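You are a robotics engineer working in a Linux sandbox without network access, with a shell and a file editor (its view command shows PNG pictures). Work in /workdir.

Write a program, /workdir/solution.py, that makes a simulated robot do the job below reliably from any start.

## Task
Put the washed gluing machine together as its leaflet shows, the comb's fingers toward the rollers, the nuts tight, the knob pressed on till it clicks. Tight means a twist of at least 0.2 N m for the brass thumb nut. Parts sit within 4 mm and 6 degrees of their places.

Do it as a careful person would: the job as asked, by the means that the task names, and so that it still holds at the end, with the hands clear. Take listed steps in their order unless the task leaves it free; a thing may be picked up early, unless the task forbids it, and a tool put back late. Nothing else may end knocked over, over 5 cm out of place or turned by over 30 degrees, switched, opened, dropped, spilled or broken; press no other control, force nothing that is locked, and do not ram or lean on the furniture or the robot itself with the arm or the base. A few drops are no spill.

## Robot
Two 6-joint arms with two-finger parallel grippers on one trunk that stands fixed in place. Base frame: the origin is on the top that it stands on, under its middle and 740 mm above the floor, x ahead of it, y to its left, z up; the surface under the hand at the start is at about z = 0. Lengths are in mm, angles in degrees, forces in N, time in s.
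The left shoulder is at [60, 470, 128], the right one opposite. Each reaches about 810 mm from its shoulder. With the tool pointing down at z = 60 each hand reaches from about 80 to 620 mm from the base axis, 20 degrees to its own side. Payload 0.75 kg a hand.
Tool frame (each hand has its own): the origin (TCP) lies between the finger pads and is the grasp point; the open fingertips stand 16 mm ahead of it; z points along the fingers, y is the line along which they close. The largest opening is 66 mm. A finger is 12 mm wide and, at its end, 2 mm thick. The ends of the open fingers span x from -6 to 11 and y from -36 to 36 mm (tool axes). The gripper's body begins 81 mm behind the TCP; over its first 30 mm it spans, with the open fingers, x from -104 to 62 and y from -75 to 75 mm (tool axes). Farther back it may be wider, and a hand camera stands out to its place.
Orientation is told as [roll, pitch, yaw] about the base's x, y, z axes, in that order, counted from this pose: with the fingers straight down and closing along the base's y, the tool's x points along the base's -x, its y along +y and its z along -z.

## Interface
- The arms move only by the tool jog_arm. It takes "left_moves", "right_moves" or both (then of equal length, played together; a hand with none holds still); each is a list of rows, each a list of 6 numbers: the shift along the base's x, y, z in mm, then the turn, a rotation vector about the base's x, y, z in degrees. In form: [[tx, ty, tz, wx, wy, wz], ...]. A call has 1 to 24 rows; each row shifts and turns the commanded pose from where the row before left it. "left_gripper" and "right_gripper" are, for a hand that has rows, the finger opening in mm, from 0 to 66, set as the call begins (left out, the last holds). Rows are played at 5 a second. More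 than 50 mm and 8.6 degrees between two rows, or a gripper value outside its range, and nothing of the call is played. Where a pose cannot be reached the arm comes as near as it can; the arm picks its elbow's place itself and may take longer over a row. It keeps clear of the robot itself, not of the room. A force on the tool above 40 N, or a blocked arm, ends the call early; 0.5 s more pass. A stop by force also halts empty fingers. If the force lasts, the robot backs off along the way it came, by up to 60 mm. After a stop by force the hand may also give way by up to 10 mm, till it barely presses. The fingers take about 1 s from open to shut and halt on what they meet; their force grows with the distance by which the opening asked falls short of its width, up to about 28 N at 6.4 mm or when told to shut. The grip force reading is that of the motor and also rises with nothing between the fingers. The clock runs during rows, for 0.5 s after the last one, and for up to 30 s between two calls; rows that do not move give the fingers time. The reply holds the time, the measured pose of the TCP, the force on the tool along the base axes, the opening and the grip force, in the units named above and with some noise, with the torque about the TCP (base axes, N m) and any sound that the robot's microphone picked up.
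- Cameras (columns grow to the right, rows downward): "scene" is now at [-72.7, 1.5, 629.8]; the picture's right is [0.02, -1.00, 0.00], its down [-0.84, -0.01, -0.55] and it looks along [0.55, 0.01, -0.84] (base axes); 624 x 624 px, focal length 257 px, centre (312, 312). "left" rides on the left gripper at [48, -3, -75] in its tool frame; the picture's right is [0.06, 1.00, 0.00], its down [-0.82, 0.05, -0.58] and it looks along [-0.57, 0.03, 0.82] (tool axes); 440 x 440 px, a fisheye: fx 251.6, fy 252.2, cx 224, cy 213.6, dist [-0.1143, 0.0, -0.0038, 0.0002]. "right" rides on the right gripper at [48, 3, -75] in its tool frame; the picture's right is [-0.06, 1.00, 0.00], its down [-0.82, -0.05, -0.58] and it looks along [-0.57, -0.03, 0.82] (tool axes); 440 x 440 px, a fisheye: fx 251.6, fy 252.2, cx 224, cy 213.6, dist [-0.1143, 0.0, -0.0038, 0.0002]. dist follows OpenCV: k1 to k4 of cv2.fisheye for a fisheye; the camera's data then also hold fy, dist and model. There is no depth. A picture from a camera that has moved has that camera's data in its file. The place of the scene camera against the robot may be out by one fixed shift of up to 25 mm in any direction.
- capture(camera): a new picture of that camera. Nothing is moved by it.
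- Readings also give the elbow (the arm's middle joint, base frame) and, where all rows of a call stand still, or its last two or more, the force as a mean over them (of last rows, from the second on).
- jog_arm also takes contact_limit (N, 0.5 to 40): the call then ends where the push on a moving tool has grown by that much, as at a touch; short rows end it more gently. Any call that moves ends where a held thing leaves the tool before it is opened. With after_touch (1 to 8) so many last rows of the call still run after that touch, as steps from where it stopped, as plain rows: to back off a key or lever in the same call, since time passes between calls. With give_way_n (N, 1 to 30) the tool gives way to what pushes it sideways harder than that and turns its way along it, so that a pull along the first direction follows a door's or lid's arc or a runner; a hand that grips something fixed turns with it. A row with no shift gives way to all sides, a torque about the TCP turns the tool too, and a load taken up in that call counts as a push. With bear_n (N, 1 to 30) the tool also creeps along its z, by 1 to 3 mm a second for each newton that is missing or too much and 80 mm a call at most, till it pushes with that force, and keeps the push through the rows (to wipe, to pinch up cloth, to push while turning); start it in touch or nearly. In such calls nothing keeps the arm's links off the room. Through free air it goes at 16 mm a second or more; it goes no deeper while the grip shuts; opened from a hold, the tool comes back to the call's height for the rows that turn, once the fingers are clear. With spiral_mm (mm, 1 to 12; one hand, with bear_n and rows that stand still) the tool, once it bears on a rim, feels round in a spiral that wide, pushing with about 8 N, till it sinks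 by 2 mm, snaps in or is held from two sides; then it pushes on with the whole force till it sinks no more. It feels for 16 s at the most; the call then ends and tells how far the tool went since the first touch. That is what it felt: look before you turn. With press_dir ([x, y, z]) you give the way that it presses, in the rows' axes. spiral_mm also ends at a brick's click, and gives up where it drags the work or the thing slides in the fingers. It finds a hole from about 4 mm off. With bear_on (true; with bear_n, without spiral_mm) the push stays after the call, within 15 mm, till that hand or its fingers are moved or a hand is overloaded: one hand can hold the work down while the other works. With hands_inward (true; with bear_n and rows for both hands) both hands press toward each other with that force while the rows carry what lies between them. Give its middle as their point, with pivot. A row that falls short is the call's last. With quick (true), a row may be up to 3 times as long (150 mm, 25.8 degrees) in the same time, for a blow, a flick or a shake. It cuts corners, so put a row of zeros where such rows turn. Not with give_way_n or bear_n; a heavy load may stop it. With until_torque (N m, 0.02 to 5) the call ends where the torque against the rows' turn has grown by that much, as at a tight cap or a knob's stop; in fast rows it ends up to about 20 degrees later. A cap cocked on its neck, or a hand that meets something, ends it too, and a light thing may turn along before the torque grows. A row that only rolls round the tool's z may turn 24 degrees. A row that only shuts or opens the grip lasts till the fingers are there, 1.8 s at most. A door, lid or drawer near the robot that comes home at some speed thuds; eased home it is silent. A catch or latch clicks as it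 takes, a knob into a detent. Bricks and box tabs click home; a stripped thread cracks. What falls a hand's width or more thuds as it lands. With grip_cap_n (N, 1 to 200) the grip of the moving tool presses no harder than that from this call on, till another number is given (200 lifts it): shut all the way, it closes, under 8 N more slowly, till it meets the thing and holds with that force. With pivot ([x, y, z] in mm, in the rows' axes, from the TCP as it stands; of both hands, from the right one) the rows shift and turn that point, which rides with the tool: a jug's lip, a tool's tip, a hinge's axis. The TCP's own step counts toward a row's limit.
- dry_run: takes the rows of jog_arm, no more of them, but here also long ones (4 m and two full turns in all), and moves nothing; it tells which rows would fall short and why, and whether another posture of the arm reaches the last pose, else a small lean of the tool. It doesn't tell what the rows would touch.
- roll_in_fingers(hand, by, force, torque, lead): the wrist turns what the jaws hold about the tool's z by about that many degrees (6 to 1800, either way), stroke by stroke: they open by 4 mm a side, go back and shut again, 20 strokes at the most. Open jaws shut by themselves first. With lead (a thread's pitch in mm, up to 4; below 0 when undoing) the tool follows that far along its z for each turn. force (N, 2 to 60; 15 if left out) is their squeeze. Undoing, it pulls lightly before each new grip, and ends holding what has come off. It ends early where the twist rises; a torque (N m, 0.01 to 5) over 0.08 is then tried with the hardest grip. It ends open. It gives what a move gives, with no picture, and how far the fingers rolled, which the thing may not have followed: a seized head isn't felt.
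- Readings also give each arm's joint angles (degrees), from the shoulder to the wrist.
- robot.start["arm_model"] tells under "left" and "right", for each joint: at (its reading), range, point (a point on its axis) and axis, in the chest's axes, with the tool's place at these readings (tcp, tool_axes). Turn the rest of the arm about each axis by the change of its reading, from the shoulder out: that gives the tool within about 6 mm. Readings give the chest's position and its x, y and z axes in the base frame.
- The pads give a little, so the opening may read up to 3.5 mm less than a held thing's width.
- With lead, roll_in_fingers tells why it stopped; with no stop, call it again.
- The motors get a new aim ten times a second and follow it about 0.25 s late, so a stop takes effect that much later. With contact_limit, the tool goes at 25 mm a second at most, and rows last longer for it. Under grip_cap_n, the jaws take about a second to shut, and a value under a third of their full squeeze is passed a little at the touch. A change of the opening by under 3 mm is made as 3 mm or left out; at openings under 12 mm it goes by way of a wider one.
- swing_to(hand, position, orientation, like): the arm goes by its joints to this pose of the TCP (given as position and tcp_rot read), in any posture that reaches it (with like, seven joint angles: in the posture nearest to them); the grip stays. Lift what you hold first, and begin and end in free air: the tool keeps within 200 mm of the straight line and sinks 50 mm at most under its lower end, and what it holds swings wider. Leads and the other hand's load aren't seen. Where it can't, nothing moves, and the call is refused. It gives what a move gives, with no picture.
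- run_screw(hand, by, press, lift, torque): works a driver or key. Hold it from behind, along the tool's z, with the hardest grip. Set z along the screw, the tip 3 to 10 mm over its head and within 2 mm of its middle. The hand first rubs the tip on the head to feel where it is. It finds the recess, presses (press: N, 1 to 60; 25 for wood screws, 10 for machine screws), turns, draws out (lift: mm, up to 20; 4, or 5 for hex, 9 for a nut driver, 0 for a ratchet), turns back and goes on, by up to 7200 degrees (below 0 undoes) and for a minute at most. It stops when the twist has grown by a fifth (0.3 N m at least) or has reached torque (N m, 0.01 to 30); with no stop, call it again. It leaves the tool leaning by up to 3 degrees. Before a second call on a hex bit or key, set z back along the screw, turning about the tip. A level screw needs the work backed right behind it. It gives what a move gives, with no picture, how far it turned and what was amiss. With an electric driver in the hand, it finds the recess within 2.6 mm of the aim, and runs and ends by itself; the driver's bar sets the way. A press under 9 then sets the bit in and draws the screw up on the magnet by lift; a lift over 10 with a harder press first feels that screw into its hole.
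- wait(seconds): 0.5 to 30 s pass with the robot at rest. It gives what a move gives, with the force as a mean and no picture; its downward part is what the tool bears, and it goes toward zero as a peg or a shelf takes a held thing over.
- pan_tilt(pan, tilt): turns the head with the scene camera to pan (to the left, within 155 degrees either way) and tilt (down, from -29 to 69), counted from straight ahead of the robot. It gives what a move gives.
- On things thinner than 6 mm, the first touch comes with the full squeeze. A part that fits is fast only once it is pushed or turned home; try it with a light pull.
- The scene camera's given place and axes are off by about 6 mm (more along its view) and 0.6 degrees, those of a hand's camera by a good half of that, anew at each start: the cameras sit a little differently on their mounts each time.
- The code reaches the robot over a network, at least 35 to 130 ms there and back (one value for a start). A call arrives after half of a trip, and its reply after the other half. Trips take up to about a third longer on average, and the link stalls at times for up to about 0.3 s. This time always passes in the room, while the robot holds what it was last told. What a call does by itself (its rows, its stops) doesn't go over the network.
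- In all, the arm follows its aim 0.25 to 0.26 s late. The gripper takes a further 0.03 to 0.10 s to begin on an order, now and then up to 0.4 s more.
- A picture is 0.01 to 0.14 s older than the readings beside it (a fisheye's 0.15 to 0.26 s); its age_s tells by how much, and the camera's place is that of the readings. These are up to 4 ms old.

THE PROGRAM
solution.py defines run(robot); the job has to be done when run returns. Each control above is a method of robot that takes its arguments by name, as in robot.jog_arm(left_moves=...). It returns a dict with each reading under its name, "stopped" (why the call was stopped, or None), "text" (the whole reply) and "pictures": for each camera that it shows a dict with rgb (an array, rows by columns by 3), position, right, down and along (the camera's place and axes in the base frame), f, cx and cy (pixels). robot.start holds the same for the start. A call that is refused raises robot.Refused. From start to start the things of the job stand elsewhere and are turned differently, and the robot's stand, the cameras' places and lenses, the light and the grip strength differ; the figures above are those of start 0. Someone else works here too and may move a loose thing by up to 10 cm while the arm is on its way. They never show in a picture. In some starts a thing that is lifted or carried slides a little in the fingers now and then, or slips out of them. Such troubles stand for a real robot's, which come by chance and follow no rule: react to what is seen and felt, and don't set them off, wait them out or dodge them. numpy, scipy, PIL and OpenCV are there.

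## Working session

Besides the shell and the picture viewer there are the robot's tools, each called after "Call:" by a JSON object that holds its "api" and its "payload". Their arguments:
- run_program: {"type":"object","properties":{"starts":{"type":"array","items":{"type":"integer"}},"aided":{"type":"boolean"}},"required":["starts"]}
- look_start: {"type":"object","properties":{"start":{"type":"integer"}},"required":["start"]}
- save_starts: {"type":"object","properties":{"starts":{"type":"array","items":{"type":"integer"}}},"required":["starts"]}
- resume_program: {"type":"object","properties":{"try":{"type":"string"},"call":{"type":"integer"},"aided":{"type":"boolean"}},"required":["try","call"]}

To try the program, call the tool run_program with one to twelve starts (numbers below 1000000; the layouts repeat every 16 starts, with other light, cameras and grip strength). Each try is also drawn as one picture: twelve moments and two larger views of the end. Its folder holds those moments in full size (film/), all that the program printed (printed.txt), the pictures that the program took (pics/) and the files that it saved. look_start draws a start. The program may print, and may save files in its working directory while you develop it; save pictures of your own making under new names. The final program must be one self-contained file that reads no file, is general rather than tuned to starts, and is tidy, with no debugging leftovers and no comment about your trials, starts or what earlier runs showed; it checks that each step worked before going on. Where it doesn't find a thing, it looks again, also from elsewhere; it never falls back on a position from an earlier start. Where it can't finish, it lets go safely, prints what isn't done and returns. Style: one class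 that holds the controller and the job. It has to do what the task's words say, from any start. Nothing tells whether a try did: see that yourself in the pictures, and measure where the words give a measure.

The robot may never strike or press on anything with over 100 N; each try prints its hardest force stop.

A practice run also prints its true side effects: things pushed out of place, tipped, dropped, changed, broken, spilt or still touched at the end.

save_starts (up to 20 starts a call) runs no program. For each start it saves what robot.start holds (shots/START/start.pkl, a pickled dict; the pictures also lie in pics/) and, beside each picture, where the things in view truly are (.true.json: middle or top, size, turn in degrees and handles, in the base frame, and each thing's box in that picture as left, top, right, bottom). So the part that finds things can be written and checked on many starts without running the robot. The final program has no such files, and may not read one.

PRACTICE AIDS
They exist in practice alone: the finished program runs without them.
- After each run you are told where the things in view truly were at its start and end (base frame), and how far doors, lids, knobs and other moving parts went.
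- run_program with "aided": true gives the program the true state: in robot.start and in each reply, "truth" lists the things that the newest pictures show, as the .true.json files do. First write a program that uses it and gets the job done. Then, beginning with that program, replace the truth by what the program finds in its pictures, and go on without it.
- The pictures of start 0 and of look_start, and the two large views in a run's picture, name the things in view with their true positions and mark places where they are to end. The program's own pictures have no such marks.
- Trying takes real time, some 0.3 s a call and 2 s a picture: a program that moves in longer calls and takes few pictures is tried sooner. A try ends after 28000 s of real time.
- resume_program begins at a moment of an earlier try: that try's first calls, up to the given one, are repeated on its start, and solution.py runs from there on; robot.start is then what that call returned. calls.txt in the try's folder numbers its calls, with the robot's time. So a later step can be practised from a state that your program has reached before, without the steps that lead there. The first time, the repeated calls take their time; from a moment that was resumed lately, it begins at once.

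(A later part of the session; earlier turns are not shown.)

```bash
cd /workdir && cat src/35_detect.py src/40_table.py src/45_plan.py
```

```text
# ---------------------------------------------------------------------------------- finding parts

def seeds(view, kind, centre, radius):
    """Places and headings where, seen from above, a patch has the colour and the size of a kind."""
    def box(image, size):
        return cv2.boxFilter(image, -1, tuple(int(side / cell) | 1 for side in size[::-1]),
                             normalize=False, borderType=cv2.BORDER_CONSTANT)

    cell, plan = 2, np.array(kind.plan)
    half = int((radius + plan.max() / 2) / cell) + 8
    rows, columns = (np.indices((2 * half + 1,) * 2) - half) * cell
    points = np.stack((rows + centre[0], columns + centre[1], 0 * rows + kind.rests[0][2, 3]), -1)
    top = sample(EVIDENCE[kind.coats[0][0]][view.rest], project(view, points))
    best, heading = np.full(top.shape, -1.), np.zeros(top.shape)
    near, far = np.maximum(plan, 24) + 12, np.maximum(plan, 24) + 24
    inner, gap, outer = (box(np.ones((201, 201)), size)[100, 100] for size in (plan, near, far))
    for yaw in np.arange(0, 180, max(45 * plan.min() / plan.max(), 2)):
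        turn = cv2.getRotationMatrix2D((half, half), -yaw, 1)
        turned = cv2.warpAffine(top, turn, top.shape)
        alike = np.maximum(turned, 0)
        score = box(turned, plan) / inner - (box(alike, far) - box(alike, near)) / (outer - gap)
        score = cv2.warpAffine(score, turn, top.shape, flags=cv2.INTER_LINEAR | cv2.WARP_INVERSE_MAP)
        heading[score > best] = yaw
        best = np.maximum(best, score)
    best[np.hypot(rows, columns) > radius] = -1
    found = []
    while best.max() > 0.2 and len(found) < kind.count + 3:
        peak = np.unravel_index(best.argmax(), best.shape)
        found.append((points[peak], heading[peak]))
        offsets = (points - points[peak]) @ spin(2, heading[peak])
        best[(np.abs(offsets[..., :2]) < 0.3 * plan + 16).all(-1)] = -1
    return found


def tint_match(view, kind, place, radius):
    """How much a part's silhouette covers of its colours, for each shift of up to so many pixels."""
    seen, total = inverse(view.pose) @ place, 0
    for colour, pieces in kind.coats:
        pieces = [pixels(view, carry(seen, piece)) for piece in pieces]
        low, high = np.vstack(pieces).min(0).astype(int) - 1, np.vstack(pieces).max(0).astype(int) + 2
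        mask = fill((high - low)[::-1], [piece - low for piece in pieces])
        tints = cv2.warpAffine(view.rest, np.c_[np.eye(2), radius - low], high - low + 2 * radius,
                               flags=cv2.INTER_NEAREST)
        total += cv2.matchTemplate(EVIDENCE[colour][tints], np.float32(mask), cv2.TM_CCORR)
    return total


def rest_doubt(kind, place, shift=4, turn=6, most=10):
    height, roll, pitch = np.minimum(kind.play, most)
    return spread((shift, shift, height, roll, pitch, turn), spin(2, heading_of(place)))


def heading_of(place):
    x, y = place[:2, 1] if abs(place[2, 1]) < 0.7 else place[:2, 0]
    return math.degrees(math.atan2(-x, y))


def blades_shown(view, place):
    """The share of a comb's brass blades that shows where it should."""
    points = np.array(list(itertools.product((5, 8, 12, 16, 20, 23), np.add.outer((-54, -27, 27, 54), (-2, 2)).flat, (1, 3))))
    points = points[~hidden(COMB.shape, carry(inverse(place), view.pose[:3, 3]), points, 0.01)]
    tints = sample(view.tints, project(view, carry(place, points)))
    return np.isin(tints, (YELLOW, WOOD)).sum() / (np.count_nonzero(tints) + 8)


def judge(view, kind, fit):
    """Rate a fitted part: its merit against rivals for the same pixels, and its quality by itself."""
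    fit.kind, fit.mask = kind, silhouette(view, kind.shape, fit.pose)
    scale = view.focal[0] / norm(fit.pose[:3, 3] - view.pose[:3, 3])
    near, far = (cv2.dilate(np.uint8(fit.mask), disc(int(k + k * scale))) > 0 for k in (2, 4))
    inner, ring = (EVIDENCE[kind.coats[0][0]][view.tints[mask & view.open]] for mask in (fit.mask, far & ~near))
    fit.shown = len(inner) / max(fit.mask.sum(), 1) * np.mean(sample(view.open | view.covered, project(view, carry(fit.pose, kind.cloud))))
    total = tint_match(view, kind, fit.pose, 0).item()
    fit.merit = (fit.score - 0.3) * fit.length + total / (4 + 4 * scale)
    fit.merit *= np.clip(1.25 + carry(fit.pose, kind.cloud)[:, 2].min() / 20, 0.5, 1)
    fit.inner, fit.ring = total / (len(inner) + 1), np.maximum(ring, 0).sum() / (len(ring) + 1)
    fit.quality = fit.score + min(fit.inner, 0.9) - fit.ring
    if kind is COMB and blades_shown(view, fit.pose) < 0.36:
        fit.quality -= 0.3
    fit.scale = scale
    return fit


def slid(view, kind, place, reach, others):
    """A part's pose slid on its level, by up to so many mm, to where it suits the view best; and how well."""
    radius = min(int(view.focal[0] / norm(place[:3, 3] - view.pose[:3, 3]) * reach) + 2, MARGIN)
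    shift, score = best_shift(edge_match(view, kind.shape, place, radius, others)
                              + tint_match(view, kind, place, radius) / 4)
    return shifted(view, place, shift, level=True), score


def track(view, kind, place, others):
    """The fit of a part that was last seen in this pose."""
    start, _ = slid(view, kind, place, 6, others)
    return judge(view, kind, fit_edges(view, kind.shape, start, rest_doubt(kind, start, 3, 4, 3), others))


def match(view, kind, rests, point, yaw, others):
    """The best fit of a kind of part near a seed, in one of these rests."""
    length = max(kind.plan)
    swings = (0,) if kind.axis == 2 else range(0, 180, 15) if length < 50 else (-3, 0, 3)
    ends = (0,) if any(turn[2, 2] > 0.99 and turn[0, 0] < -0.99 for turn in kind.turns) else (0, 180)
    fits = []
    for rest, end in itertools.product(rests, ends):
        starts = [slid(view, kind, pose(*point[:2], yaw=yaw + swing + end) @ rest, 5 + length / 9, others)
                  for swing in swings]
        for start, _ in sorted(starts, key=lambda pair: -pair[1])[:1 + (len(starts) > 3)]:
            fit = fit_edges(view, kind.shape, start, rest_doubt(kind, start), others,
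                            (6, 4, 3, 2.5) if length > 100 else (4, 3, 2.5))
            fits.append(judge(view, kind, fit))
    return max(fits, key=lambda fit: fit.merit)


def find_parts(view, kinds, centre, radius, others, fallen=(), known=()):
    """The parts that a view shows round a place, apart from the other things: known ones, and any of these kinds."""
    view.covered = np.any([silhouette(view, shape, place, 2) for shape, place in others], 0)
    view.open = view.free & ~view.covered
    view.rest = np.uint8(view.tints * view.open)
    fits = [track(view, part.kind, part.pose, others) for part in known]
    for kind in kinds:
        rests = kind.rests + kind.falls * (kind.name in fallen)
        fits += [match(view, kind, rests, *seed, others) for seed in seeds(view, kind, centre, radius)]
    taken, found = np.zeros_like(view.free), []
    for fit in sorted(fits, key=lambda fit: -fit.merit):
        if fit.quality > 1 and fit.shown > 0.5 and (taken & fit.mask).sum() < 0.4 * fit.mask.sum():
            taken |= fit.mask
            found.append(fit)
    return found


def bored_end(view, place):
    """Which end (1 or -1) of a knob's outline has the bore, by the face in view; None if neither shows."""
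    eye = carry(inverse(place), view.pose[:3, 3])
    if abs(eye[1]) - 14 < 0.2 * norm(eye):
        return None
    end = np.sign(eye[1])
    hub, rim = (np.median(sample(view.rgb.sum(2) + 10, project(view, carry(place, np.vstack(
        [circle((1, 0, 0, 0, 0, radius), 14 * end, 16)[0] for radius in radii]))))) for radii in ((1, 2.5, 4), (9, 12, 15)))
    return end if hub < 0.8 * rim else -end


def fit_held(view, kind, grasp, width, others):
    """How a part sits in the fingers, which may have let it slide or swing since it sat so."""
    def refine(slip):
        guess = view.tool @ pose(*TIP) @ slip @ pose(*-TIP) @ grasp
        lever = np.eye(6)
        lever[:3, 3:] = np.radians(np.cross(AXES, carry(view.tool, TIP) - guess[:3, 3]))
        fit = fit_edges(view, kind.shape, guess, lever @ doubt @ lever.T, others)
        fit.merit = fit.score + (0.8 * (blades_shown(view, fit.pose) - 0.7) if kind is COMB else 0)
        return fit

    doubt = spread((2, 0.8, 2, 1 if width > 10 else 4, 4, 1), view.tool[:3, :3])
    fit = refine(np.eye(4))
    if fit.length > 30 and fit.merit < 0.62:
        fits = [refine(pose(x, 0, z, pitch=k * (6 if kind is COMB else 12)))
                for x, z, k in itertools.product((-5, 0, 5), (-5, 0, 5), range(-2, 3))]
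        fit = max([fit] + [other for other in fits if other.length > 0.7 * fit.length
                           and other.merit > max(fit.merit, 0.45) + 0.1], key=lambda other: other.merit)
    return nearest(kind, inverse(view.tool) @ fit.pose, grasp) if fit.score > 0.35 else grasp, fit


def colour_shown(view, kind, place, others):
    """How much of a part's colour there is where other things leave it in sight, from -1 to 1."""
    colour, pieces = kind.coats[0]
    points = carry(place, np.vstack([piece.mean(0) + share * (piece - piece.mean(0))
                                     for piece in pieces for share in (0.2, 0.4, 0.6, 0.75, 0.85)]))
    for other, where in others:
        back = inverse(where)
        points = points[~hidden(other, carry(back, view.pose[:3, 3]), carry(back, points), 0)]
    tints = sample(view.tints, project(view, points))
    return EVIDENCE[colour][tints].sum() / (np.count_nonzero(tints) + 2)


def fit_seated(view, step, place, others):
    """Where a part truly is that should sit at this place; None if it isn't seen there."""
    fits = [fit_edges(view, step.kind.shape, moved(place, np.r_[short * step.back, 0, 0, 0]),
                      spread((1, 2, 3, 2, 2, 1)), others) for short in (0, 6, 12, 18)]
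    for fit in fits:
        fit.colour = colour_shown(view, step.kind, fit.pose, others)
        fit.merit = (fit.score + fit.colour / 2 + 0.15 * (fit is fits[0])) * (fit.length > 0.7 * fits[0].length)
    fit = max(fits, key=lambda fit: fit.merit)
    view.seated = fits  #dev
    return nearest(step.kind, fit.pose, place) if fit.merit > 0.52 else None

# ---------------------------------------------------------------------------------- the table

MAP_CORNER, MAP_SIZE = np.array((-320, -900)), (1150, 1750)  # maps have one cell per mm
PARKED = {"left": pose(350, 440, 280) @ DOWN, "right": pose(340, -400, 280) @ DOWN}


def cells(points):
    """Map pixels (column, row) under world points."""
    return (points[..., :2] - MAP_CORNER)[..., ::-1]


def below(heights, points):
    rows, columns = np.clip(points[..., :2] - MAP_CORNER + 0.5, 0, np.subtract(MAP_SIZE, 1)).astype(int).T
    return heights[rows, columns].T


def stamp(heights, shape, place):
    """Raise a height map to the top of a shape."""
    for piece in shape.pieces:
        points = carry(place, piece)
        low = np.maximum(cells(points).min(0).astype(int) - 1, 0)
        high = cells(points).max(0).astype(int) + 3
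        patch = heights[low[1]:high[1], low[0]:high[0]]
        if patch.size:
            mask = fill(patch.shape, [cells(points) - low])
            patch[mask] = np.maximum(patch[mask], points[:, 2].max())


def wall_distance(unknown, bare, machine):
    """Map of the distance to what is tall: the leaflet, the walls, the mast and all that lies unseen."""
    own = np.zeros(MAP_SIZE, np.uint8)
    for foot, radius in [(shoulder, 135) for shoulder in SHOULDERS.values()] + [(np.zeros(2), 70), (machine[:3, 3], 170)]:
        cv2.circle(own, cells(foot).astype(int), radius, 1, -1)
    own[:-MAP_CORNER[0] + 40, -MAP_CORNER[1] - 520:-MAP_CORNER[1] + 520] = 1
    unknown = cv2.morphologyEx(np.uint8(unknown), cv2.MORPH_CLOSE, np.ones((61, 61)))
    unknown[bare | (own > 0)] = 0
    unknown = cv2.morphologyEx(unknown, cv2.MORPH_OPEN, np.ones((41, 41)))
    labels = cv2.connectedComponents(unknown)[1]
    tall = np.uint8(np.isin(labels, np.r_[labels[-1], labels[:, 0], labels[:, -1]]) & (unknown > 0))
    cv2.line(tall, cells(np.zeros(2)).astype(int), cells(np.array((-90, 0))).astype(int), 1, 50)
    return sum(sign * cv2.distanceTransform(mask, cv2.DIST_L2, 5) for sign, mask in ((1, 1 - tall), (-1, tall)))


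def on_table(points, walls):
    """Whether a part with these points can be one of ours: off the walls and off the robot's feet."""
    middle = points.mean(0)[:2]
    return bool(below(walls, middle) > 12 and middle[0] > -30 and norm(middle) > 55
                and all(norm(middle - foot[:2]) > 115 for foot in SHOULDERS.values()))


def room(hand, q, points, heights, walls):
    """How far an arm, and these points of its tool, keep from the heights, the walls and its foot."""
    elbow, wrist, tool = limbs(hand, q)
    corner = SHOULDERS[hand] + 300 * (spin(2, q[0]) @ spin(1, q[1] - 11.3))[:, 2]
    points = carry(tool, points)
    return min((points[:, 2] - below(heights, points)).min(), below(walls, points).min() - 10,
               below(walls, np.vstack((corner, np.linspace(elbow, wrist, 5)))).min() - 32,
               norm(points[:, :2] - SHOULDERS[hand][:2]).min() - 85)


# ---------------------------------------------------------------------------------- grasps

DETOUR = 14  # the cost of setting a part down on its way


def holds(kind):
    """Every way to hold a kind of part: its pose in the tool, its width there, what speaks against it,
    and how far the hand has to draw back for its fingertips to be clear."""
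    if kind.holds is None:
        kind.holds = []
        pad = NUT_PAD if kind is NUT else TIP
        for way, side, angle in itertools.product(kind.grips, SIDES, range(0, 360, 9)):
            along = twist(np.r_[0, 0, 0, way.closing * angle])[:3, :3] @ (X if way.closing[2] else -Z)
            axes = np.column_stack((np.cross(side * way.closing, along), side * way.closing, along))
            tool = rigid(axes, way.point + way.bite * along - axes @ pad)
            if not inside(kind.shape, carry(tool, hand_points(way.width + 6))).any():
                points = carry(inverse(tool), kind.shape.points) - TIP
                depths = -points[(np.abs(points[:, 0]) < 8) & (np.abs(points[:, 1]) > way.width / 2 - 2), 2]
                kind.holds.append(Record(grasp=inverse(tool), width=way.width, cost=way.cost,
                                         clear=min(depths.max(initial=11) + 5, 34)))
    return kind.holds


def backed(tool, distance):
    return tool @ pose(z=-distance)


def righted(kind, place):
    """The pose in which a part is gripped: the closing fingers turn a leaning comb part way upright."""
    lean = math.degrees(math.atan2(-place[2, 0], place[2, 2]))
    if kind is not COMB or abs(lean) > 65:
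        return place
    return place @ pose(z=4, pitch=-np.clip(lean, -22, 22)) @ pose(z=-4)


def stance_cost(hand, tool, gap, site):
    """How poor a tool pose is for taking or leaving a part, with its way in; infinite if it is barred."""
    way = [joints(hand, backed(tool, distance)) for distance in (0, 6, 14, 26, 50)]
    gate, hover = (joints(hand, lifted(tool, height)) for height in site.heights)
    if not all(map(in_range, way + [hover])):
        return np.inf
    points, terrain = hand_points(gap), site.terrain
    cost = lean_cost(tool) + max(45 - gate[2], 0) ** 2 / 40 + (gate[5] / site.twist) ** 2
    cost += max(10 - room(hand, hover, points, terrain.tight, terrain.walls), 0) / 2
    for heights, penalty in ((terrain.wide, 1), (terrain.fair, 4), (terrain.tight, np.inf)):
        least = min(room(hand, q, points, heights, terrain.walls) for q in way)
        if least > 1.5:
            return cost + max(5 - least, 0) / 2
        cost += penalty
    return cost


def lean_cost(tool):
    return (1 + tool[2, 2]) * 30 + tool[2, 1] ** 2 * 40


def make_site(kind, place, spare, terrain, lean=(0, 57), heights=(0, 60)):
    """A pose in which a part may be taken or left, with this much spare opening and lean of the tool."""
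    place = lifted(place, max(-carry(place, kind.cloud)[:, 2].min(), 0))
    places = np.array([place @ turn for turn in kind.turns])
    most, least = np.cos(np.radians(lean))
    tools = [sorted((tool for tool in places @ inverse(hold.grasp) if least < -tool[2, 2] <= most + 1e-6),
                    key=lean_cost) for hold in holds(kind)]
    return Record(kind=kind, place=place, spare=spare, terrain=terrain, heights=heights, tools=tools,
                  twist=40 if kind is NUT and lean[1] < 10 else 200, known={},
                  bounds=np.array([lean_cost(options[0]) if options else np.inf for options in tools]))


def best_stance(site, hand, k):
    """Cost and tool pose of the best way for a hand to be at a site in one of the holds."""
    if (hand, k) not in site.known:
        best, gap = (np.inf, None), min(holds(site.kind)[k].width + site.spare, 66)
        for tool in site.tools[k]:
            if lean_cost(tool) < best[0] - 0.01:
                best = min(best, (stance_cost(hand, tool, gap, site), tool), key=lambda pair: pair[0])
        site.known[hand, k] = best
    return site.known[hand, k]


def plan_move(start, end, limit=np.inf):
    """The best way to carry a part from one site to another without letting go; its cost may be infinite."""
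    best = Record(cost=limit, hand=None)
    bounds = start.bounds + end.bounds + [hold.cost for hold in holds(start.kind)]
    for k, hand in itertools.product(np.argsort(bounds), SHOULDERS):
        if bounds[k] >= best.cost:
            break
        hold, (first, pick) = holds(start.kind)[k], best_stance(start, hand, k)
        if hold.cost + first + end.bounds[k] < best.cost:
            second, place = best_stance(end, hand, k)
            if (cost := hold.cost + first + second) < best.cost:
                best = Record(cost=cost, hand=hand, hold=hold, pick=pick, place=place @ hold.grasp, end=end)
    return best if best.hand else Record(cost=np.inf)


def stopovers(start, rest):
    """Sites on the bare table for a part in this rest: between the arms, and near where it lies."""
    kind, terrain = start.kind, start.terrain
    spots = np.stack(np.meshgrid(np.arange(100, 560, 10), np.arange(-450, 450, 10)), -1).reshape(-1, 2)
    size = max(kind.plan) / 2
    spare = below(terrain.space, spots) - min(size, 25)
    usable = (spare > 14) & (below(terrain.walls, spots) > size + 70)
    reach = np.max([norm(spots - shoulder[:2]) for shoulder in SHOULDERS.values()], 0)
    for costs in [reach] * 4 + [norm(spots - start.place[:2, 3]) / 2] * 3:
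        spot = spots[np.where(usable, costs - 3 * np.minimum(spare, size + 25), np.inf).argmin()]
        if not usable.any():
            break
        usable &= norm(spots - spot) > 60
        for yaw in (0,) if kind.axis == 2 and abs(rest[2, 2]) > 0.9 else range(0, 360, 30):
            place = pose(*spot, yaw=yaw) @ rest
            if below(terrain.space, carry(place, kind.cloud)).min() > 14:
                yield make_site(kind, place, 12, terrain)


def plan_route(start, goal):
    """The first move of the best way to a goal: straight there, or by a stop on the table."""
    def tilt(place):
        return min(norm((place @ turn)[2, :3] - goal.place[2, :3]) for turn in kind.turns)

    kind, best = start.kind, plan_move(start, goal)
    for rest in sorted(kind.stands, key=tilt):
        if best.cost <= DETOUR + 10 or tilt(rest) > max(tilt(start.place) - 0.3, 0.1):
            break
        for site in stopovers(start, rest):
            onward = plan_move(site, goal, best.cost - DETOUR).cost if tilt(rest) < 0.1 else 100 * tilt(rest)
            first = plan_move(start, site, best.cost - DETOUR - onward) if onward < best.cost else best
            if first.cost + DETOUR + onward < best.cost:
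                best, best.cost = first, first.cost + DETOUR + onward
    return best


def plan_shunt(start, goal):
    """The move of a part that lies hemmed in to a place from which there is a way to its goal."""
    rest = min(start.kind.stands, key=lambda rest: norm(rest[2, :3] - start.place[2, :3]))
    for site in sorted(stopovers(start, rest), key=lambda site: -below(start.terrain.walls, site.place[:3, 3]) // 60):
        first = plan_move(start, site)
        if first.cost < np.inf and plan_route(site, goal).cost < np.inf:
            return first
    return Record(cost=np.inf)


def plan_return(hand, kind, grasp, gap, home):
    """Where to leave a part that is held so: at the site it came from if the hand can, else on the table."""
    for site in itertools.chain([home], *(stopovers(home, rest) for rest in kind.stands)):
        tools = [site.place @ turn @ inverse(grasp) for turn in kind.turns]
        cost, tool = min(((stance_cost(hand, tool, gap, site), tool) for tool in tools if tool[2, 2] < -0.5),
                         key=lambda pair: pair[0], default=(np.inf, None))
        if cost < np.inf:
            return tool @ grasp
    return home.place


def nearest(kind, place, like):
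    """Of the poses that leave a part just as it lies, the one turned most like another."""
    place = min((place @ turn for turn in kind.turns), key=lambda other: norm(between(other, like)[3:]))
    if kind.axis is not None:
        place = place @ rigid(spin(kind.axis, between(place, like)[3:] @ place[:3, kind.axis]))
    return place


def gap_between(kind, first, second):
    """The farthest that a point of a part moves from one pose to another."""
    return norm(carry(first, kind.cloud) - carry(second, kind.cloud)).max()
```

```bash
cd /workdir && cat src/50_control.py
```

```text
class Assembler:
    """The controller of both arms and the job that they do."""

    def __init__(self, robot):
        self.robot, self.reading = robot, robot.start
        self.arms = [Record(hand=hand, span=slice(3 + 18 * k, 21 + 18 * k), held=None, grasp=None, width=54,
                            slack=np.zeros(6), trim=np.zeros(6), parked=False)
                     for k, hand in enumerate(("right", "left"))]
        # What is unknown: the frame's x, y and yaw, then for each arm its joints' offsets, their
        # give under weight and its camera's place.
        self.errors = np.zeros(39)
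        self.doubt = np.diag(np.square(np.r_[25, 25, 3, np.tile(
            (1, 1, 1, 3, 3, 3.5, 0, .3, .3, .4, .4, 0, .5, .5, .9, .3, .3, .3), 2)]))
        self.loose, self.fitted, self.failures, self.fallen = [], [], [], set()
        self.seen, self.bare, self.pale, self.clutter = np.zeros((4, *MAP_SIZE), bool)
        self.walls, self.worker, self.focus, self.clicked = None, None, np.zeros(3), False
        for arm in self.arms:
            arm.aim = self.motors(arm)
            arm.given = inverse(forward(arm.hand, arm.aim)) @ make_view(robot.start["pictures"][arm.hand]).pose

    # ------------------------------------------------------------------ where the arms are

    def motors(self, arm):
        read = self.reading
        return joints(arm.hand, pose(*read[arm.hand + "_position"], *read[arm.hand + "_tcp_rot"]) @ DOWN)

    def angles(self, arm):
        return flexed(self.motors(arm), self.errors[arm.span]) + arm.trim

    def tool(self, arm):
        return forward(arm.hand, self.angles(arm))

    def gap(self, arm):
        return self.reading[arm.hand + "_finger_gap"]

    def by_distance(self, point):
        return sorted(self.arms, key=lambda arm: norm(point - SHOULDERS[arm.hand]))

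    def machine(self, errors=None):
        x, y, yaw = (self.errors if errors is None else errors)[:3]
        return pose(x, y, yaw=yaw)

    # ------------------------------------------------------------------ moving

    def play(self, arm, aims, gap=None, halts=(), **options):
        """Send the arm's motors through these joint aims, one to a row.  Any stop but the halts is a setback."""
        aims = [confined(aim, AIM_RANGE) for aim in aims]
        if np.abs(np.diff([arm.aim] + aims, axis=0)).max() > 40:
            raise Setback(f"the {arm.hand} arm is at the end of its reach")
        if gap is not None:
            options[arm.hand + "_gripper"] = float(np.clip(gap, 0, 66))
        arm.parked = False
        while aims:
            batch = [arm.aim]
            while aims and len(batch) + len(more := list(in_rows(arm.hand, batch[-1], aims[0]))) <= 25:
                batch, aims = batch + more, aims[1:]
            rows = [between(forward(arm.hand, a), forward(arm.hand, b)).tolist() for a, b in zip(batch, batch[1:])]
            try:
                self.reading = self.robot.jog_arm(**{arm.hand + "_moves": rows}, **options)
            except self.robot.Refused as refusal:
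                raise Setback(f"a move was refused: {refusal}") from refusal
            for aim in batch[1:]:
                arm.aim, arm.slack = aim, np.clip(arm.slack + aim - arm.aim, -FRICTION, FRICTION)
            self.note('TEXT', arm.aim - self.motors(arm), [t for t in self.reading["text"].split('\n') if 'row' in t or 'measured' in t]) if 'measured' in self.reading["text"] and not self.reading["stopped"] or np.abs(arm.aim - self.motors(arm)).max() > 6 and not self.reading["stopped"] else None
            stopped = self.reading["stopped"] or ""
            self.clicked |= any(sound in str(self.reading.get("heard")) for sound in ("click", "snap"))
            self.note('SOUND', self.reading.get("heard")) if self.reading.get("heard") else None
            self.note('STOP', stopped[:90]) if stopped and 'torque' not in stopped else None
            if stopped or "pose is now the measured" in self.reading["text"]:
                self.anchor(arm)
            if arm.held and gap is None and ("left the tool" in stopped or self.gap(arm) < 0.9 * arm.width - 4):
                kind, arm.held, self.focus = arm.held, None, self.carried(arm)[:3, 3]
                self.fallen.add(kind.name)
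                raise Setback(f"the {kind.name} slipped out of the {arm.hand} hand")
            if stopped and not any(halt in stopped for halt in halts):
                raise Setback(f"the {arm.hand} arm was halted: {stopped}")

    def anchor(self, arm):
        """After a stop the robot takes the measured pose for its command."""
        arm.aim, arm.slack = self.motors(arm), np.zeros(6)

    def follow(self, arm, path, pace=30, rest=1, **options):
        """From free air, move through true joint angles at a pace in mm to a row, allowing for friction."""
        path = np.array([self.angles(arm), *path])
        dense = np.vstack([np.linspace(a, b, 12) for a, b in zip(path, path[1:])])
        tools = [forward(arm.hand, q) for q in dense]
        steps = np.array([between(a, b) for a, b in zip(tools, tools[1:])])
        effort = np.maximum(norm(steps[:, :3]) / pace, norm(steps[:, 3:]) / 6.5)
        effort = np.r_[0, np.cumsum(np.maximum(effort, np.abs(np.diff(dense, axis=0)).max(1) / 9))]
        count = int(effort[-1]) + 1 + 2 * (effort[-1] > 1.5)
        speed = np.minimum(np.minimum(np.arange(count), np.arange(count)[::-1]) / 3 + 1 / 3, 1)
        aims, last, slack = [], path[0], arm.slack
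        for done in np.cumsum(speed) / speed.sum() * effort[-1]:
            q = np.array([np.interp(done, effort, column) for column in dense.T])
            last, slack = q, np.clip(slack + 4 * (q - last), -FRICTION, FRICTION)
            aims.append(q - path[0] + arm.aim - arm.slack + slack)
        self.play(arm, aims + aims[-1:] * rest, **options)

    def glide(self, arm, goal, pace=12, **options):
        """Move the tool along a straight line."""
        start = self.tool(arm)
        step = between(start, goal)
        shares = np.linspace(0, 1, int(norm(step[:3]) / 15) + 2)[1:]
        self.follow(arm, [joints(arm.hand, moved(start, step * share)) for share in shares], pace, **options)

    def trace(self, arm, offsets, **options):
        """Take the command, unturned, through these offsets from where it is."""
        command = forward(arm.hand, arm.aim)
        self.play(arm, [joints(arm.hand, rigid(command[:3, :3], command[:3, 3] + offset))
                        for offset in offsets], **options)

    def shift(self, arm, offset, pace=5, **options):
        count = int(norm(offset) / pace) + 1
        self.trace(arm, np.outer(np.arange(1, count + 1) / count, offset), **options)

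    def line_up(self, arm, goal, point, back, within=0.6):
        """Bring a point of the tool to where a pose has it, ready to go on straight against 'back'.

        Each try comes in by the same loop, which takes up the joints' slack in the same way, so
        that what it misses by can be made good in the next.
        """
        out = unit((goal[:3, 3] - SHOULDERS[arm.hand]) * (1, 1, 0))
        loop = np.outer((12, 12, 12, 12, 8, 4, 0), back) + np.outer((0, 1, 1, 0, 0, 0, 0), 6 * np.cross(Z, out) - 7 * out)
        for attempt in range(5):
            miss = carry(goal, point) - carry(self.tool(arm), point)
            turn = between(self.tool(arm), goal)[3:]
            if attempt and norm(np.cross(miss, back)) < within + 0.1 * attempt and abs(miss @ back) < 2.5:
                break
            if norm(miss) > 25:
                raise Setback(f"the {arm.hand} arm does not get to where it is sent")
            command = forward(arm.hand, arm.aim)
            if attempt == 1 and norm(turn) > 0.7:
                command = moved(command, np.r_[carry(command, point) - carry(moved(command, np.r_[0, 0, 0, turn]), point), turn])
            self.play(arm, [joints(arm.hand, moved(command, np.r_[miss + offset, 0, 0, 0])) for offset in loop])
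        self.note('line_up', attempt, miss, turn)

    def roll(self, arm, angle, pace=22, **options):
        """Turn the last joint alone, to this angle."""
        turn = angle - arm.aim[5]
        self.play(arm, list(np.linspace(arm.aim, np.r_[arm.aim[:5], angle], int(abs(turn) / pace) + 2)[1:]), **options)

    def fingers(self, arm, gap, **options):
        self.play(arm, [arm.aim] * 2, gap, **options)

    # ------------------------------------------------------------------ keeping clear

    def standing(self):
        """Shapes and poses of the frame and of what has been fitted to it."""
        return [(FRAME, self.machine())] + [(part.kind.shape, self.machine() @ part.seat) for part in self.fitted]

    def terrain(self, skip=None):
        """Height maps of all that stands on the table: with a tight, a fair and a wide margin."""
        heights = np.float32(14 * cv2.morphologyEx(np.uint8(self.clutter), cv2.MORPH_OPEN, np.ones((9, 9))))
        for shape, place in self.standing() + [(p.kind.shape, p.pose) for p in self.loose if p is not skip]:
            stamp(heights, shape, place)
        tight, fair, wide = (cv2.dilate(heights, disc(margin)) for margin in (2, 6, 12))
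        bare = cv2.morphologyEx(np.uint8(self.bare), cv2.MORPH_CLOSE, np.ones((15, 15)))
        space = cv2.distanceTransform(np.uint8(bare & (heights == 0) & (self.walls > 70)), cv2.DIST_L2, 5)
        return Record(tight=tight, fair=fair, wide=wide, walls=self.walls, space=space)

    def clearance(self, points):
        """How far these points are above what stands near them."""
        return (points[:, 2] - below(self.terrain().wide, points)).min()

    def body(self, arm, gap=None):
        """Points of the gripper and of what it holds, in tool axes."""
        points = hand_points(self.gap(arm) if gap is None else gap)
        if arm.held:
            points = np.vstack((points, carry(arm.grasp, arm.held.cloud)))
        return points

    def find_way(self, arm, goal, gap=None):
        """A path of joint angles through free air to a pose, over whatever lies in between; or None."""
        def raised(q, height, radii=(0, 600)):
            tool = forward(arm.hand, q)
            tool = lifted(tool, max(height - carry(tool, points)[:, 2].min() - TIP[2], 0))
            *out, up = tool[:3, 3] - HAND * tool[:3, 2] - SHOULDERS[arm.hand]
            radius = min(np.clip(norm(out), *radii), math.sqrt(max(598 ** 2 - up ** 2, 1)))
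            tool[:2, 3] += np.array(out) * (radius / norm(out) - 1)
            return confined(joints(arm.hand, tool), JOINT_RANGE)

        def rooms(path, heights):
            return np.array([room(arm.hand, q, points, heights, terrain.walls) for a, b in zip(path, path[1:])
                             for q in np.linspace(a, b, int(np.abs(b - a).max() / 1.5) + 2)])

        terrain = self.terrain()
        points = np.vstack([self.body(arm, g) for g in {self.gap(arm), self.gap(arm) if gap is None else gap}])
        start, end = self.angles(arm), joints(arm.hand, goal)
        ends = [rooms((q, q), terrain.wide)[0] for q in (start, end)]
        best = np.inf, None
        for share, radii, height in itertools.product(
                (1, 0.35), ((0, 600), (300, 460), (370, 370), (290, 290)), (0, 100, 170, 210, 260)):
            path = [start, raised(start, share * height), raised(start, height, radii),
                    raised(end, height, radii), raised(end, share * height), end]
            lack = np.maximum(18 - rooms(path, terrain.wide), 0)
            if (cost := lack @ lack + height / 2) < best[0]:
                margins = rooms(path, terrain.tight)
                if margins.min() >= min(0, margins[0] - 3):
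                    best = cost, path[1:]
            if best[1] and lack.max() <= max(18 - min(ends), 0) < 12:
                break
        return best[1]

    def travel(self, arm, goal, gap=None, path=None):
        """Take the tool to a pose, with the other arm out of the way."""
        for other in self.arms:
            if other is not arm and goal is not PARKED[arm.hand]:
                self.park(other)
        path = path or self.find_way(arm, goal, gap)
        if path is None:
            raise Setback(f"no free way for the {arm.hand} arm")
        self.follow(arm, path, 24 if arm.held else 34, rest=2, gap=gap)
        arm.trim = np.zeros(6)

    def park(self, arm):
        if not arm.parked:
            self.travel(arm, PARKED[arm.hand])
            arm.parked = True

    # ------------------------------------------------------------------ looking

    def camera(self, arm, errors, motors):
        mount = arm.mount @ twist(errors[arm.span][12:])
        return forward(arm.hand, flexed(motors, errors[arm.span])) @ mount

    def look(self, arm, lost=False):
        """A hand camera's view.  Where the frame shows in it, it also teaches the calibration."""
        mount = arm.mount @ twist(self.errors[arm.span][12:])
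        view = make_view(self.robot.capture(camera=arm.hand)["pictures"][arm.hand], (mount, self.gap(arm)), arm.mat)
        motors = joints(arm.hand, view.pose @ inverse(arm.given))
        view.pose = self.camera(arm, self.errors, motors)
        view.motors = motors  #dev
        others = self.standing()[1:] + [(part.kind.shape, part.pose) for part in self.loose]
        if arm.held:
            others.append((arm.held.shape, view.pose @ inverse(mount) @ arm.grasp))

        def apparent(errors):
            return view.pose @ inverse(self.camera(arm, errors, motors)) @ self.machine(errors)

        machine = self.machine()
        slopes = np.zeros((6, len(self.errors)))
        for k in np.r_[0:3, arm.span]:
            slopes[:, k] = between(machine, apparent(self.errors + 0.01 * np.eye(len(self.errors))[k])) / 0.01
        jitter = slopes[:, arm.span][:, 12:] * (0.5, 0.5, 0.5, 0.12, 0.12, 0.12)
        doubt = slopes @ self.doubt @ slopes.T + jitter @ jitter.T
        fit = fit_edges(view, FRAME, machine, doubt, others, (9, 6, 4, 2.5))
        if lost and fit.score < 0.6:
            fit = find_frame(view, machine, doubt)
        view.fit = fit  #dev
        view.sees_frame = fit.length > 60 and fit.score > 0.45
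        if view.sees_frame:
            gain = self.doubt @ slopes.T @ np.linalg.inv(doubt)
            left = np.linalg.inv(fit.information / 2 + np.linalg.inv(doubt))
            self.errors = self.errors + gain @ between(machine, fit.pose)
            self.doubt = self.doubt - gain @ (doubt - left) @ gain.T
            view.pose = self.machine() @ inverse(fit.pose) @ view.pose
        view.tool = view.pose @ inverse(arm.mount @ twist(self.errors[arm.span][12:]))
        arm.trim = joints(arm.hand, view.tool) - flexed(motors, self.errors[arm.span])
        return view

    def look_at(self, arm, point, distance, yaw=0, pitch=0, lost=False):
        """View a point from about this distance, with the hand turned as nearly so as can be."""
        terrain, points = self.terrain(), self.body(arm, 66)
        sight = arm.mount[:3, 3] + distance * spin(1, -13)[:, 2]
        out = point - SHOULDERS[arm.hand]
        lean = np.r_[unit(out[:2]) @ spin(2, -90)[:2, :2].T, 0]
        for tilt, turn in sorted(itertools.product((0, 12, 24, 36, 48, -12, -24, -36), range(-180, 180, 30)),
                                 key=lambda pair: abs(pair[0]) + abs(pair[1]) / 3):
            tool = twist(np.r_[0, 0, 0, lean * tilt]) @ pose(pitch=pitch, yaw=yaw + turn) @ DOWN
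            tool[:3, 3] = point - tool[:3, :3] @ sight
            q = joints(arm.hand, tool)
            if in_range(q) and room(arm.hand, q, points, terrain.wide, terrain.walls) > 20:
                path = self.find_way(arm, tool, 66)
                if path is not None:
                    self.travel(arm, tool, 66, path)
                    return self.look(arm, lost)
        return None

    def chart(self, view, parts=None):
        """Note where a view shows the bare table, walls, and things other than these parts."""
        rows, columns = np.indices(np.array(MAP_SIZE) // 2) * 2 + 0.5
        points = np.stack((rows + MAP_CORNER[0], columns + MAP_CORNER[1], 0 * rows), -1)
        places, slant = project(view, points), norm(points - view.pose[:3, 3]) / view.pose[2, 3]

        def charted(mask, most=2.2):
            return np.kron(sample(mask, places) & (slant < most), np.ones((2, 2), bool))

        green = np.any([view.free & False] + blobs(view.tints == MAT, 400), 0)
        self.seen |= charted(view.tints > BURNT)
        self.bare |= charted(green)
        self.pale |= charted(np.isin(view.tints, (PALE, DIM)))
        self.walls = wall_distance(self.pale & ~self.bare | ~self.seen, self.bare, self.machine())
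        if parts is not None:
            known = np.any([silhouette(view, shape, place, 4) for shape, place in self.standing() + parts], 0)
            self.clutter &= ~charted(view.tints == MAT)
            self.clutter |= charted((view.tints > MAT) & ~known, 1.25)

    def scan(self, view, centre, radius, kinds=KINDS):
        """Bring the list of loose parts up to date round a place.  Gives what this view shows there."""
        def rank(part):
            return (part.quality - 0.7) * part.shown * math.sqrt(part.scale)

        middle_y = self.machine()[1, 3]
        known = [part for part in self.loose if norm(part.pose[:2, 3] - centre[:2]) < min(radius, 70)]
        fits = [fit for fit in find_parts(view, kinds, centre, radius, self.standing(), self.fallen, known)
                if on_table(carry(fit.pose, fit.kind.cloud), self.walls) and fit.pose[1, 3] < middle_y + 440]
        news = list(fits)
        for part in list(self.loose):
            now = judge(view, part.kind, Record(pose=part.pose, score=0, length=0))
            rivals = [fit for fit in news if (fit.mask & now.mask).sum() > 0.4 * min(fit.mask.sum(), now.mask.sum())
                      or fit.kind is part.kind and norm(between(fit.pose, part.pose)[:3]) < 0.5 * min(fit.kind.plan) + 10]
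            gone = now.shown > 0.7 and now.inner < -0.35 and norm(part.pose[:2, 3] - centre[:2]) < radius
            if gone or any(rank(fit) > 0.8 * rank(part) for fit in rivals):
                self.loose = [other for other in self.loose if other is not part]
            else:
                news = [fit for fit in news if not any(fit is rival for rival in rivals)]
        self.loose += news
        self.chart(view, [(part.kind.shape, part.pose) for part in self.loose + fits])
        return fits

    def survey(self, distance=290, yaw=0, kinds=KINDS):
        """Look the table over for loose parts."""
        middle_y = self.machine()[1, 3]
        spots = np.stack(np.meshgrid(np.arange(0, 640, 30), np.arange(-600, middle_y + 420, 30), 10.), -1).reshape(-1, 3)
        inward = np.abs(carry(inverse(self.machine()), spots)[:, :2]) - (60, 110)
        spots = spots[[on_table(spot[None], self.walls) for spot in spots] & (inward > 0).any(1)]
        for arm in self.arms[::-1]:
            while True:
                mine = spots[(spots[:, 1] > middle_y + 60) == (arm.hand == "left")]
                crowd = (np.abs(mine[:, None] - spots) < (0.3 * distance, 0.5 * distance, 1)).all(2).sum(1)
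                if not len(mine) or crowd.max() < 3:
                    break
                point = mine[crowd.argmax()]
                view = self.look_at(arm, point, distance, yaw)
                done = norm(spots - point) < 50
                if view:
                    self.scan(view, point, 0.75 * distance, kinds)
                    clear = cv2.erode(np.uint8(view.free), disc(18)) & view.open
                    done |= (norm(spots - point) < 0.7 * distance) & (sample(clear, project(view, spots)) > 0)
                spots = spots[~done]

    def spot_frame(self):
        """Find the frame with the head's camera, turning the head if it isn't in sight."""
        picture = self.robot.start["pictures"]["scene"]
        for pan, tilt in ((0, 50), (25, 55), (-25, 55), (0, 35), (0, 65)):
            view = make_view(picture)
            for red in blobs(cv2.dilate(np.uint8(view.tints == RED), disc(2)), 500)[:1]:
                guess = pose(*on_level(view, middle(red), 25)[:2])
                fit = find_frame(view, guess, spread((20, 20, 20, 1.5, 1.5, 6)))
                self.note('FRAME', fit.score, fit.length)
                if fit.score > 0.3:
                    self.errors[:2] = self.focus[:2] = fit.pose[:2, 3]
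                    view.pose = self.machine() @ inverse(fit.pose) @ view.pose
                    return self.chart(view)
            self.robot.pan_tilt(pan=pan, tilt=tilt)
            picture = self.robot.capture(camera="scene")["pictures"]["scene"]
        raise Setback("the machine's frame is not seen")

    def get_bearings(self):
        """Find the frame and the free table, calibrate both arms on the frame, and look for the parts."""
        for arm in self.arms:
            view = make_view(self.robot.start["pictures"][arm.hand])
            arm.mat = view.mat
            arm.mount = fit_fingers(view, arm.given, self.robot.start[arm.hand + "_finger_gap"])
        if self.walls is None:
            self.spot_frame()
        for arm, side in zip(self.arms, (-1, 1)):
            sightings = 0
            for distance, yaw, pitch, y in ((320, 0, 0, 30), (300, -70, -15, 20), (250, 30, 0, 80), (330, -60, -35, 0)):
                point = carry(self.machine(), np.array((0, side * y, 20)))
                if view := self.look_at(arm, point, distance, side * yaw, pitch, lost=True):
                    self.chart(view)
                    sightings += view.sees_frame
            if sightings < 2:
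                raise Setback(f"the {arm.hand} hand does not see the frame")
        self.survey()
```

```bash
cd /workdir && sed -n 1,260p src/60_handle.py
```

```text
    # ------------------------------------------------------------------ taking and leaving parts

    def refit(self, view, kind, place):
        """The exact pose of a part that should lie here."""
        fit = fit_edges(view, kind.shape, place, rest_doubt(kind, place, 3, 4, 3), self.standing())
        self.note('refit', fit.score, between(place, fit.pose))
        if fit.score < 0.4:
            raise Setback(f"the {kind.name} does not lie where it was seen")
        return nearest(kind, fit.pose, place)

    def forget(self, kind, point):
        self.loose = [part for part in self.loose if part.kind is not kind or norm(part.pose[:3, 3] - point) > 20]

    def give_up_on(self, part):
        """Drop a sighting that led nowhere, so that the part is looked for anew."""
        self.focus = part.pose[:3, 3]
        self.failures.append(self.focus)
        self.forget(part.kind, self.focus)

    def grab(self, arm, kind, place):
        """With the open hand near a part, close in on it by sight, grip it and lift it."""
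        grasp = arm.hold.grasp
        goal = righted(kind, place) @ inverse(grasp)
        self.glide(arm, backed(goal, arm.hold.clear + 4))
        for within in (1.4, 1.4, 2, 3):
            self.line_up(arm, backed(goal, arm.hold.clear), TIP, -goal[:3, 2], 0.9)
            place = self.refit(self.look(arm), kind, place)
            goal = righted(kind, place) @ inverse(grasp)
            if norm(np.cross(carry(goal, TIP) - carry(self.tool(arm), TIP), goal[:3, 2])) < within:
                break
        else:
            raise Setback(f"the fingers do not line up with the {kind.name}")
        for least in (0, 1.5):
            depth = between(self.tool(arm), goal)[:3] @ goal[:3, 2]
            if depth > least:
                self.shift(arm, depth * goal[:3, 2], contact_limit=25)
        found = inverse(self.tool(arm)) @ goal @ grasp
        self.note('miss', between(found, grasp))
        self.fingers(arm, 0)
        self.note('gap', self.gap(arm), self.reading[arm.hand + '_grasp_force'])
        if not arm.width - 4.5 < self.gap(arm) < arm.width + 2:
            raise Setback(f"the fingers did not close on the {kind.name}")
        self.forget(kind, place[:3, 3])
        arm.held, arm.grasp = kind, pose(found[0, 3] - grasp[0, 3], 0, found[2, 3] - grasp[2, 3]) @ grasp
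        self.shift(arm, 60 * Z, 8)
        if not self.watch(arm):
            raise Setback(f"the {kind.name} is not seen in the fingers")
        return place

    def take(self, part, plan):
        """Pick a part up as planned and give the arm; None if a close look shows that it lies otherwise."""
        kind, planned = part.kind, nearest(part.kind, part.pose, plan.pick @ plan.hold.grasp)
        arm = next(arm for arm in self.arms if arm.hand == plan.hand)
        self.worker, self.focus = arm, part.pose[:3, 3]
        arm.hold, arm.width, arm.origin = plan.hold, plan.hold.width, planned
        try:
            self.travel(arm, backed(plan.pick, 50), min(arm.width + plan.spare, 66))
            view = self.look(arm)
            places = [nearest(kind, fit.pose @ pose(yaw=yaw), planned) for fit in self.scan(view, self.focus, 70)
                      if fit.kind is kind for yaw in (0, 180 * (kind is KNOB))]
            self.note('scan', [between(planned, p) for p in places[::2]])
            place = next((place for place in places if gap_between(kind, planned, place) < 16), planned)
            if place is planned and not any(other is part for other in self.loose):
                return None
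            arm.origin = self.grab(arm, kind, self.refit(view, kind, place))
        except Setback:
            plan.hold.cost += 2
            self.give_up_on(part)
            raise
        return arm

    def watch(self, arm):
        """Look, and find how the part sits in the fingers.  Gives whether it is seen there."""
        view = self.look(arm)
        before = arm.grasp  #dev
        arm.grasp, fit = fit_held(view, arm.held, arm.grasp, arm.width, self.standing())
        self.note('hold %.2f %d' % (fit.score, fit.length), between(before, arm.grasp), 'frame %.2f %d' % (view.fit.score, view.fit.length))
        return fit.score > 0.35

    def carried(self, arm):
        return self.tool(arm) @ arm.grasp

    def let_go(self, arm, spare=6, height=45, aside=0):
        """Open the fingers a little and draw them off upward; wider still, lest they drag a light part up."""
        self.fingers(arm, arm.width + spare)
        arm.held = None
        self.shift(arm, 6 * Z + aside)
        self.shift(arm, (height - 6) * Z, 8, gap=arm.width + max(spare, 14 * (arm.width < 28)))

    def set_down(self, arm, place):
        """Leave the part on the table, to be taken anew."""
        kind = arm.held
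        self.travel(arm, lifted(place, 45) @ inverse(arm.grasp))
        self.watch(arm)
        self.glide(arm, lifted(place, 12) @ inverse(arm.grasp))
        self.shift(arm, Z * (place[2, 3] - self.carried(arm)[2, 3] - 3), 3)
        self.note('set', between(place, self.carried(arm)))
        self.focus = np.r_[self.carried(arm)[:2, 3], place[2, 3]]
        self.let_go(arm)
        self.loose.append(Record(kind=kind, pose=rigid(place[:3, :3], self.focus), quality=1.1, shown=1, scale=1))
        self.scan(self.look(arm), self.focus, 70)

    def trust(self, part):
        return part.quality - 0.3 * sum(norm(part.pose[:3, 3] - point) < 20 for point in self.failures)

    def candidates(self, kind):
        """The most trustworthy sightings of a kind, as many as there are such parts still to fit."""
        left = kind.count - sum(step.kind is kind for step in self.fitted)
        return sorted((part for part in self.loose if part.kind is kind), key=self.trust, reverse=True)[:left]

    def choose(self, kind, goal):
        """The part of a kind that is best brought to a goal, and the plan for its first move."""
        parts = self.candidates(kind)
        for spare in (12, 6):
            starts = [make_site(kind, righted(kind, part.pose), spare, self.terrain(part)) for part in parts]
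            for planner, enough in ((plan_move, DETOUR + 10), (plan_route, np.inf), (plan_shunt, np.inf)):
                plans = [planner(start, goal) for start in starts]
                for part, plan in sorted(zip(parts, plans), key=lambda pair: pair[1].cost):
                    if plan.cost < enough:
                        plan.spare = spare
                        return part, plan
        for part in parts:
            self.give_up_on(part)
        raise Setback(f"no {kind.name} is seen within reach")

    def fetch(self, step):
        """Get the part for a step into a hand in a hold that suits its seat.  Gives the arm."""
        kind = step.kind
        for _ in range(7):
            if kind is KNOB:
                self.find_bore()
            heights = (np.array((step.gate + 10, step.hover)) - step.room) * step.back[2]
            goal = make_site(kind, lifted(self.machine() @ step.seat, step.room), 5, self.terrain(), step.lean, heights)
            part, plan = self.choose(kind, goal)
            self.note('PLAN', kind.name, plan.hand, plan.cost, plan.end is goal, part.pose[:3, 3], 'tool z', plan.pick[:3, 2], 'x', plan.pick[:3, 0])
            arm = self.take(part, plan)
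            if arm and plan.end is goal:
                arm.seat = nearest(kind, step.seat, inverse(self.machine()) @ plan.place)
                return arm
            if arm:
                self.set_down(arm, plan.place)
        raise Setback(f"the {kind.name} cannot be got into a good hold")

    # ------------------------------------------------------------------ putting parts in

    def shortfall(self, step, place):
        """By how much the highest corner of a part in this pose stands off its seat."""
        place, cloud = inverse(self.machine()) @ place, step.kind.cloud
        return ((carry(place, cloud) - carry(nearest(step.kind, step.seat, place), cloud)) @ step.back).max()

    def over(self, arm, step, height, offset=0):
        """The tool's pose with the part this far short of its seat."""
        place = moved(arm.seat, np.r_[height * step.back + offset, 0, 0, 0])
        return self.machine() @ place @ inverse(arm.grasp)

    def check_hold(self, arm):
        if norm(between(arm.hold.grasp, arm.grasp)[3:]) > 13:
            raise Setback(f"the {arm.held.name} has swung round in the fingers")

    def approach(self, arm, step):
        """Carry the part to a little short of its gate."""
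        self.check_hold(arm)
        self.focus = (self.machine() @ step.seat)[:3, 3]
        self.travel(arm, self.over(arm, step, step.hover))
        self.watch(arm)
        self.check_hold(arm)
        self.glide(arm, self.over(arm, step, step.gate + 9))
        self.watch(arm)

    def peck(self, arm, step, offset):
        """Line the part up just short of its gates and try it.  Gives whether it passed."""
        self.check_hold(arm)
        foot = carry(arm.grasp, (step.kind.cloud @ arm.seat[2, :3]).min() * arm.seat[2, :3])
        self.line_up(arm, self.over(arm, step, step.gate + 4.5, offset), foot, Z)
        way = np.zeros(3)
        for gate in step.gates:
            goal = self.over(arm, step, max(gate - 8, -3))
            stroke = (carry(goal, foot) - carry(self.tool(arm), foot)) * Z
            self.shift(arm, stroke, 3.5)
            way -= stroke
            for rubbed in (False, True):
                self.watch(arm)
                self.note('PECK', rubbed, offset, between(self.machine() @ arm.seat, self.carried(arm)), 'short', self.shortfall(step, self.carried(arm)) - gate, self.reading[arm.hand + '_contact_force'])
                if self.shortfall(step, self.carried(arm)) < gate - step.past:
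                    break
                if rubbed or not step.rub:
                    self.shift(arm, way, 8)
                    return False
                self.rub(arm)
        return True

    def rub(self, arm):
        """Work the hand to and fro, so that a part that has caught on an edge slides off it."""
        out = unit((self.tool(arm)[:3, 3] - SHOULDERS[arm.hand]) * (1, 1, 0))
        self.trace(arm, np.outer((3, 6, 7, 4, 1, -2, -5, -7, -7, -4, -1, 2, 5, 6, 3, 0), out)
                   + np.outer((2, 4, 5, 5, 5, 4, 2, 0, -2, -4, -5, -5, -4, -2, 0, 0), np.cross(Z, out)))

    def insert(self, arm, step):
        """Get the part past its gates, by trying it at spots round where it is seen to go."""
        for k in range(14):
            if self.peck(arm, step, 0.55 * math.sqrt(max(k - 1, 0)) * spin(2, 137.5 * k) @ Y):
                return
        raise Setback(f"the {step.kind.name} does not go in")

    def lower(self, arm, step):
        """Bring the part home from its gate."""
        for attempt in range(4):
            short = self.shortfall(step, self.carried(arm)) - step.drop
            if short < step.slack + min(attempt, 2):
                return
            if attempt < 2:
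                self.shift(arm, -Z * (short + (0 if step.drop else 2)), 6)
            elif attempt == 2:
                self.rub(arm)
            self.watch(arm)
            self.note('LOW', between(self.machine() @ arm.seat, self.carried(arm)), 'short', self.shortfall(step, self.carried(arm)), self.reading[arm.hand + '_contact_force'])
        raise Setback(f"the {step.kind.name} does not go home")

    def put_in(self, arm, step):
        """Leave a part in its seat."""
        self.insert(arm, step)
        self.lower(arm, step)
        if step.nudge.any():
            self.shift(arm, step.nudge)
        self.let_go(arm, aside=-0.7 * step.nudge)

    def mount(self, arm, step):
        """Bring the held part to its seat.  If it leaves the hand there, it counts as on until it is looked at."""
        self.approach(arm, step)
        try:
            (self.start_nut if step.kind is NUT else self.start_knob if step.kind is KNOB else self.put_in)(arm, step)
        finally:
            self.fitted += [step] * (arm.held is None)

    def locate(self, step, good):
        """The pose of the last part, from up to three sides until it looks good.  It may not be there at all."""
        arm, found = self.worker, None
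        stances = [None] * (max(step.kind.plan) < 100) + [(210, 0, -15), (170, 60, -25), (170, -60, -25)]
        for stance in stances[:3]:
            view = self.look_at(arm, (self.machine() @ step.seat)[:3, 3], *stance) if stance else self.look(arm)
            place = self.machine() @ arm.seat
            if view and (seen := fit_seated(view, step, place, self.standing()[:-1])) is not None:
                found = seen
                self.note('CHECK', between(place, seen), self.shortfall(step, seen))
                if good(seen):
                    break
        if found is None:
            self.fitted.pop()
            self.fallen.add(step.kind.name)
            raise Setback(f"the {step.kind.name} is not seen in its place")
        return found

    def inspect(self, step):
        """See that the last part sits well in its place; if not, take it out and put it in again."""
        def good(place):
            miss = between(self.machine() @ arm.seat, place)
            return norm(miss[:2]) < 3.5 and norm(miss[3:]) < 5 and -4 < self.shortfall(step, place) < 4

        arm = self.worker
```

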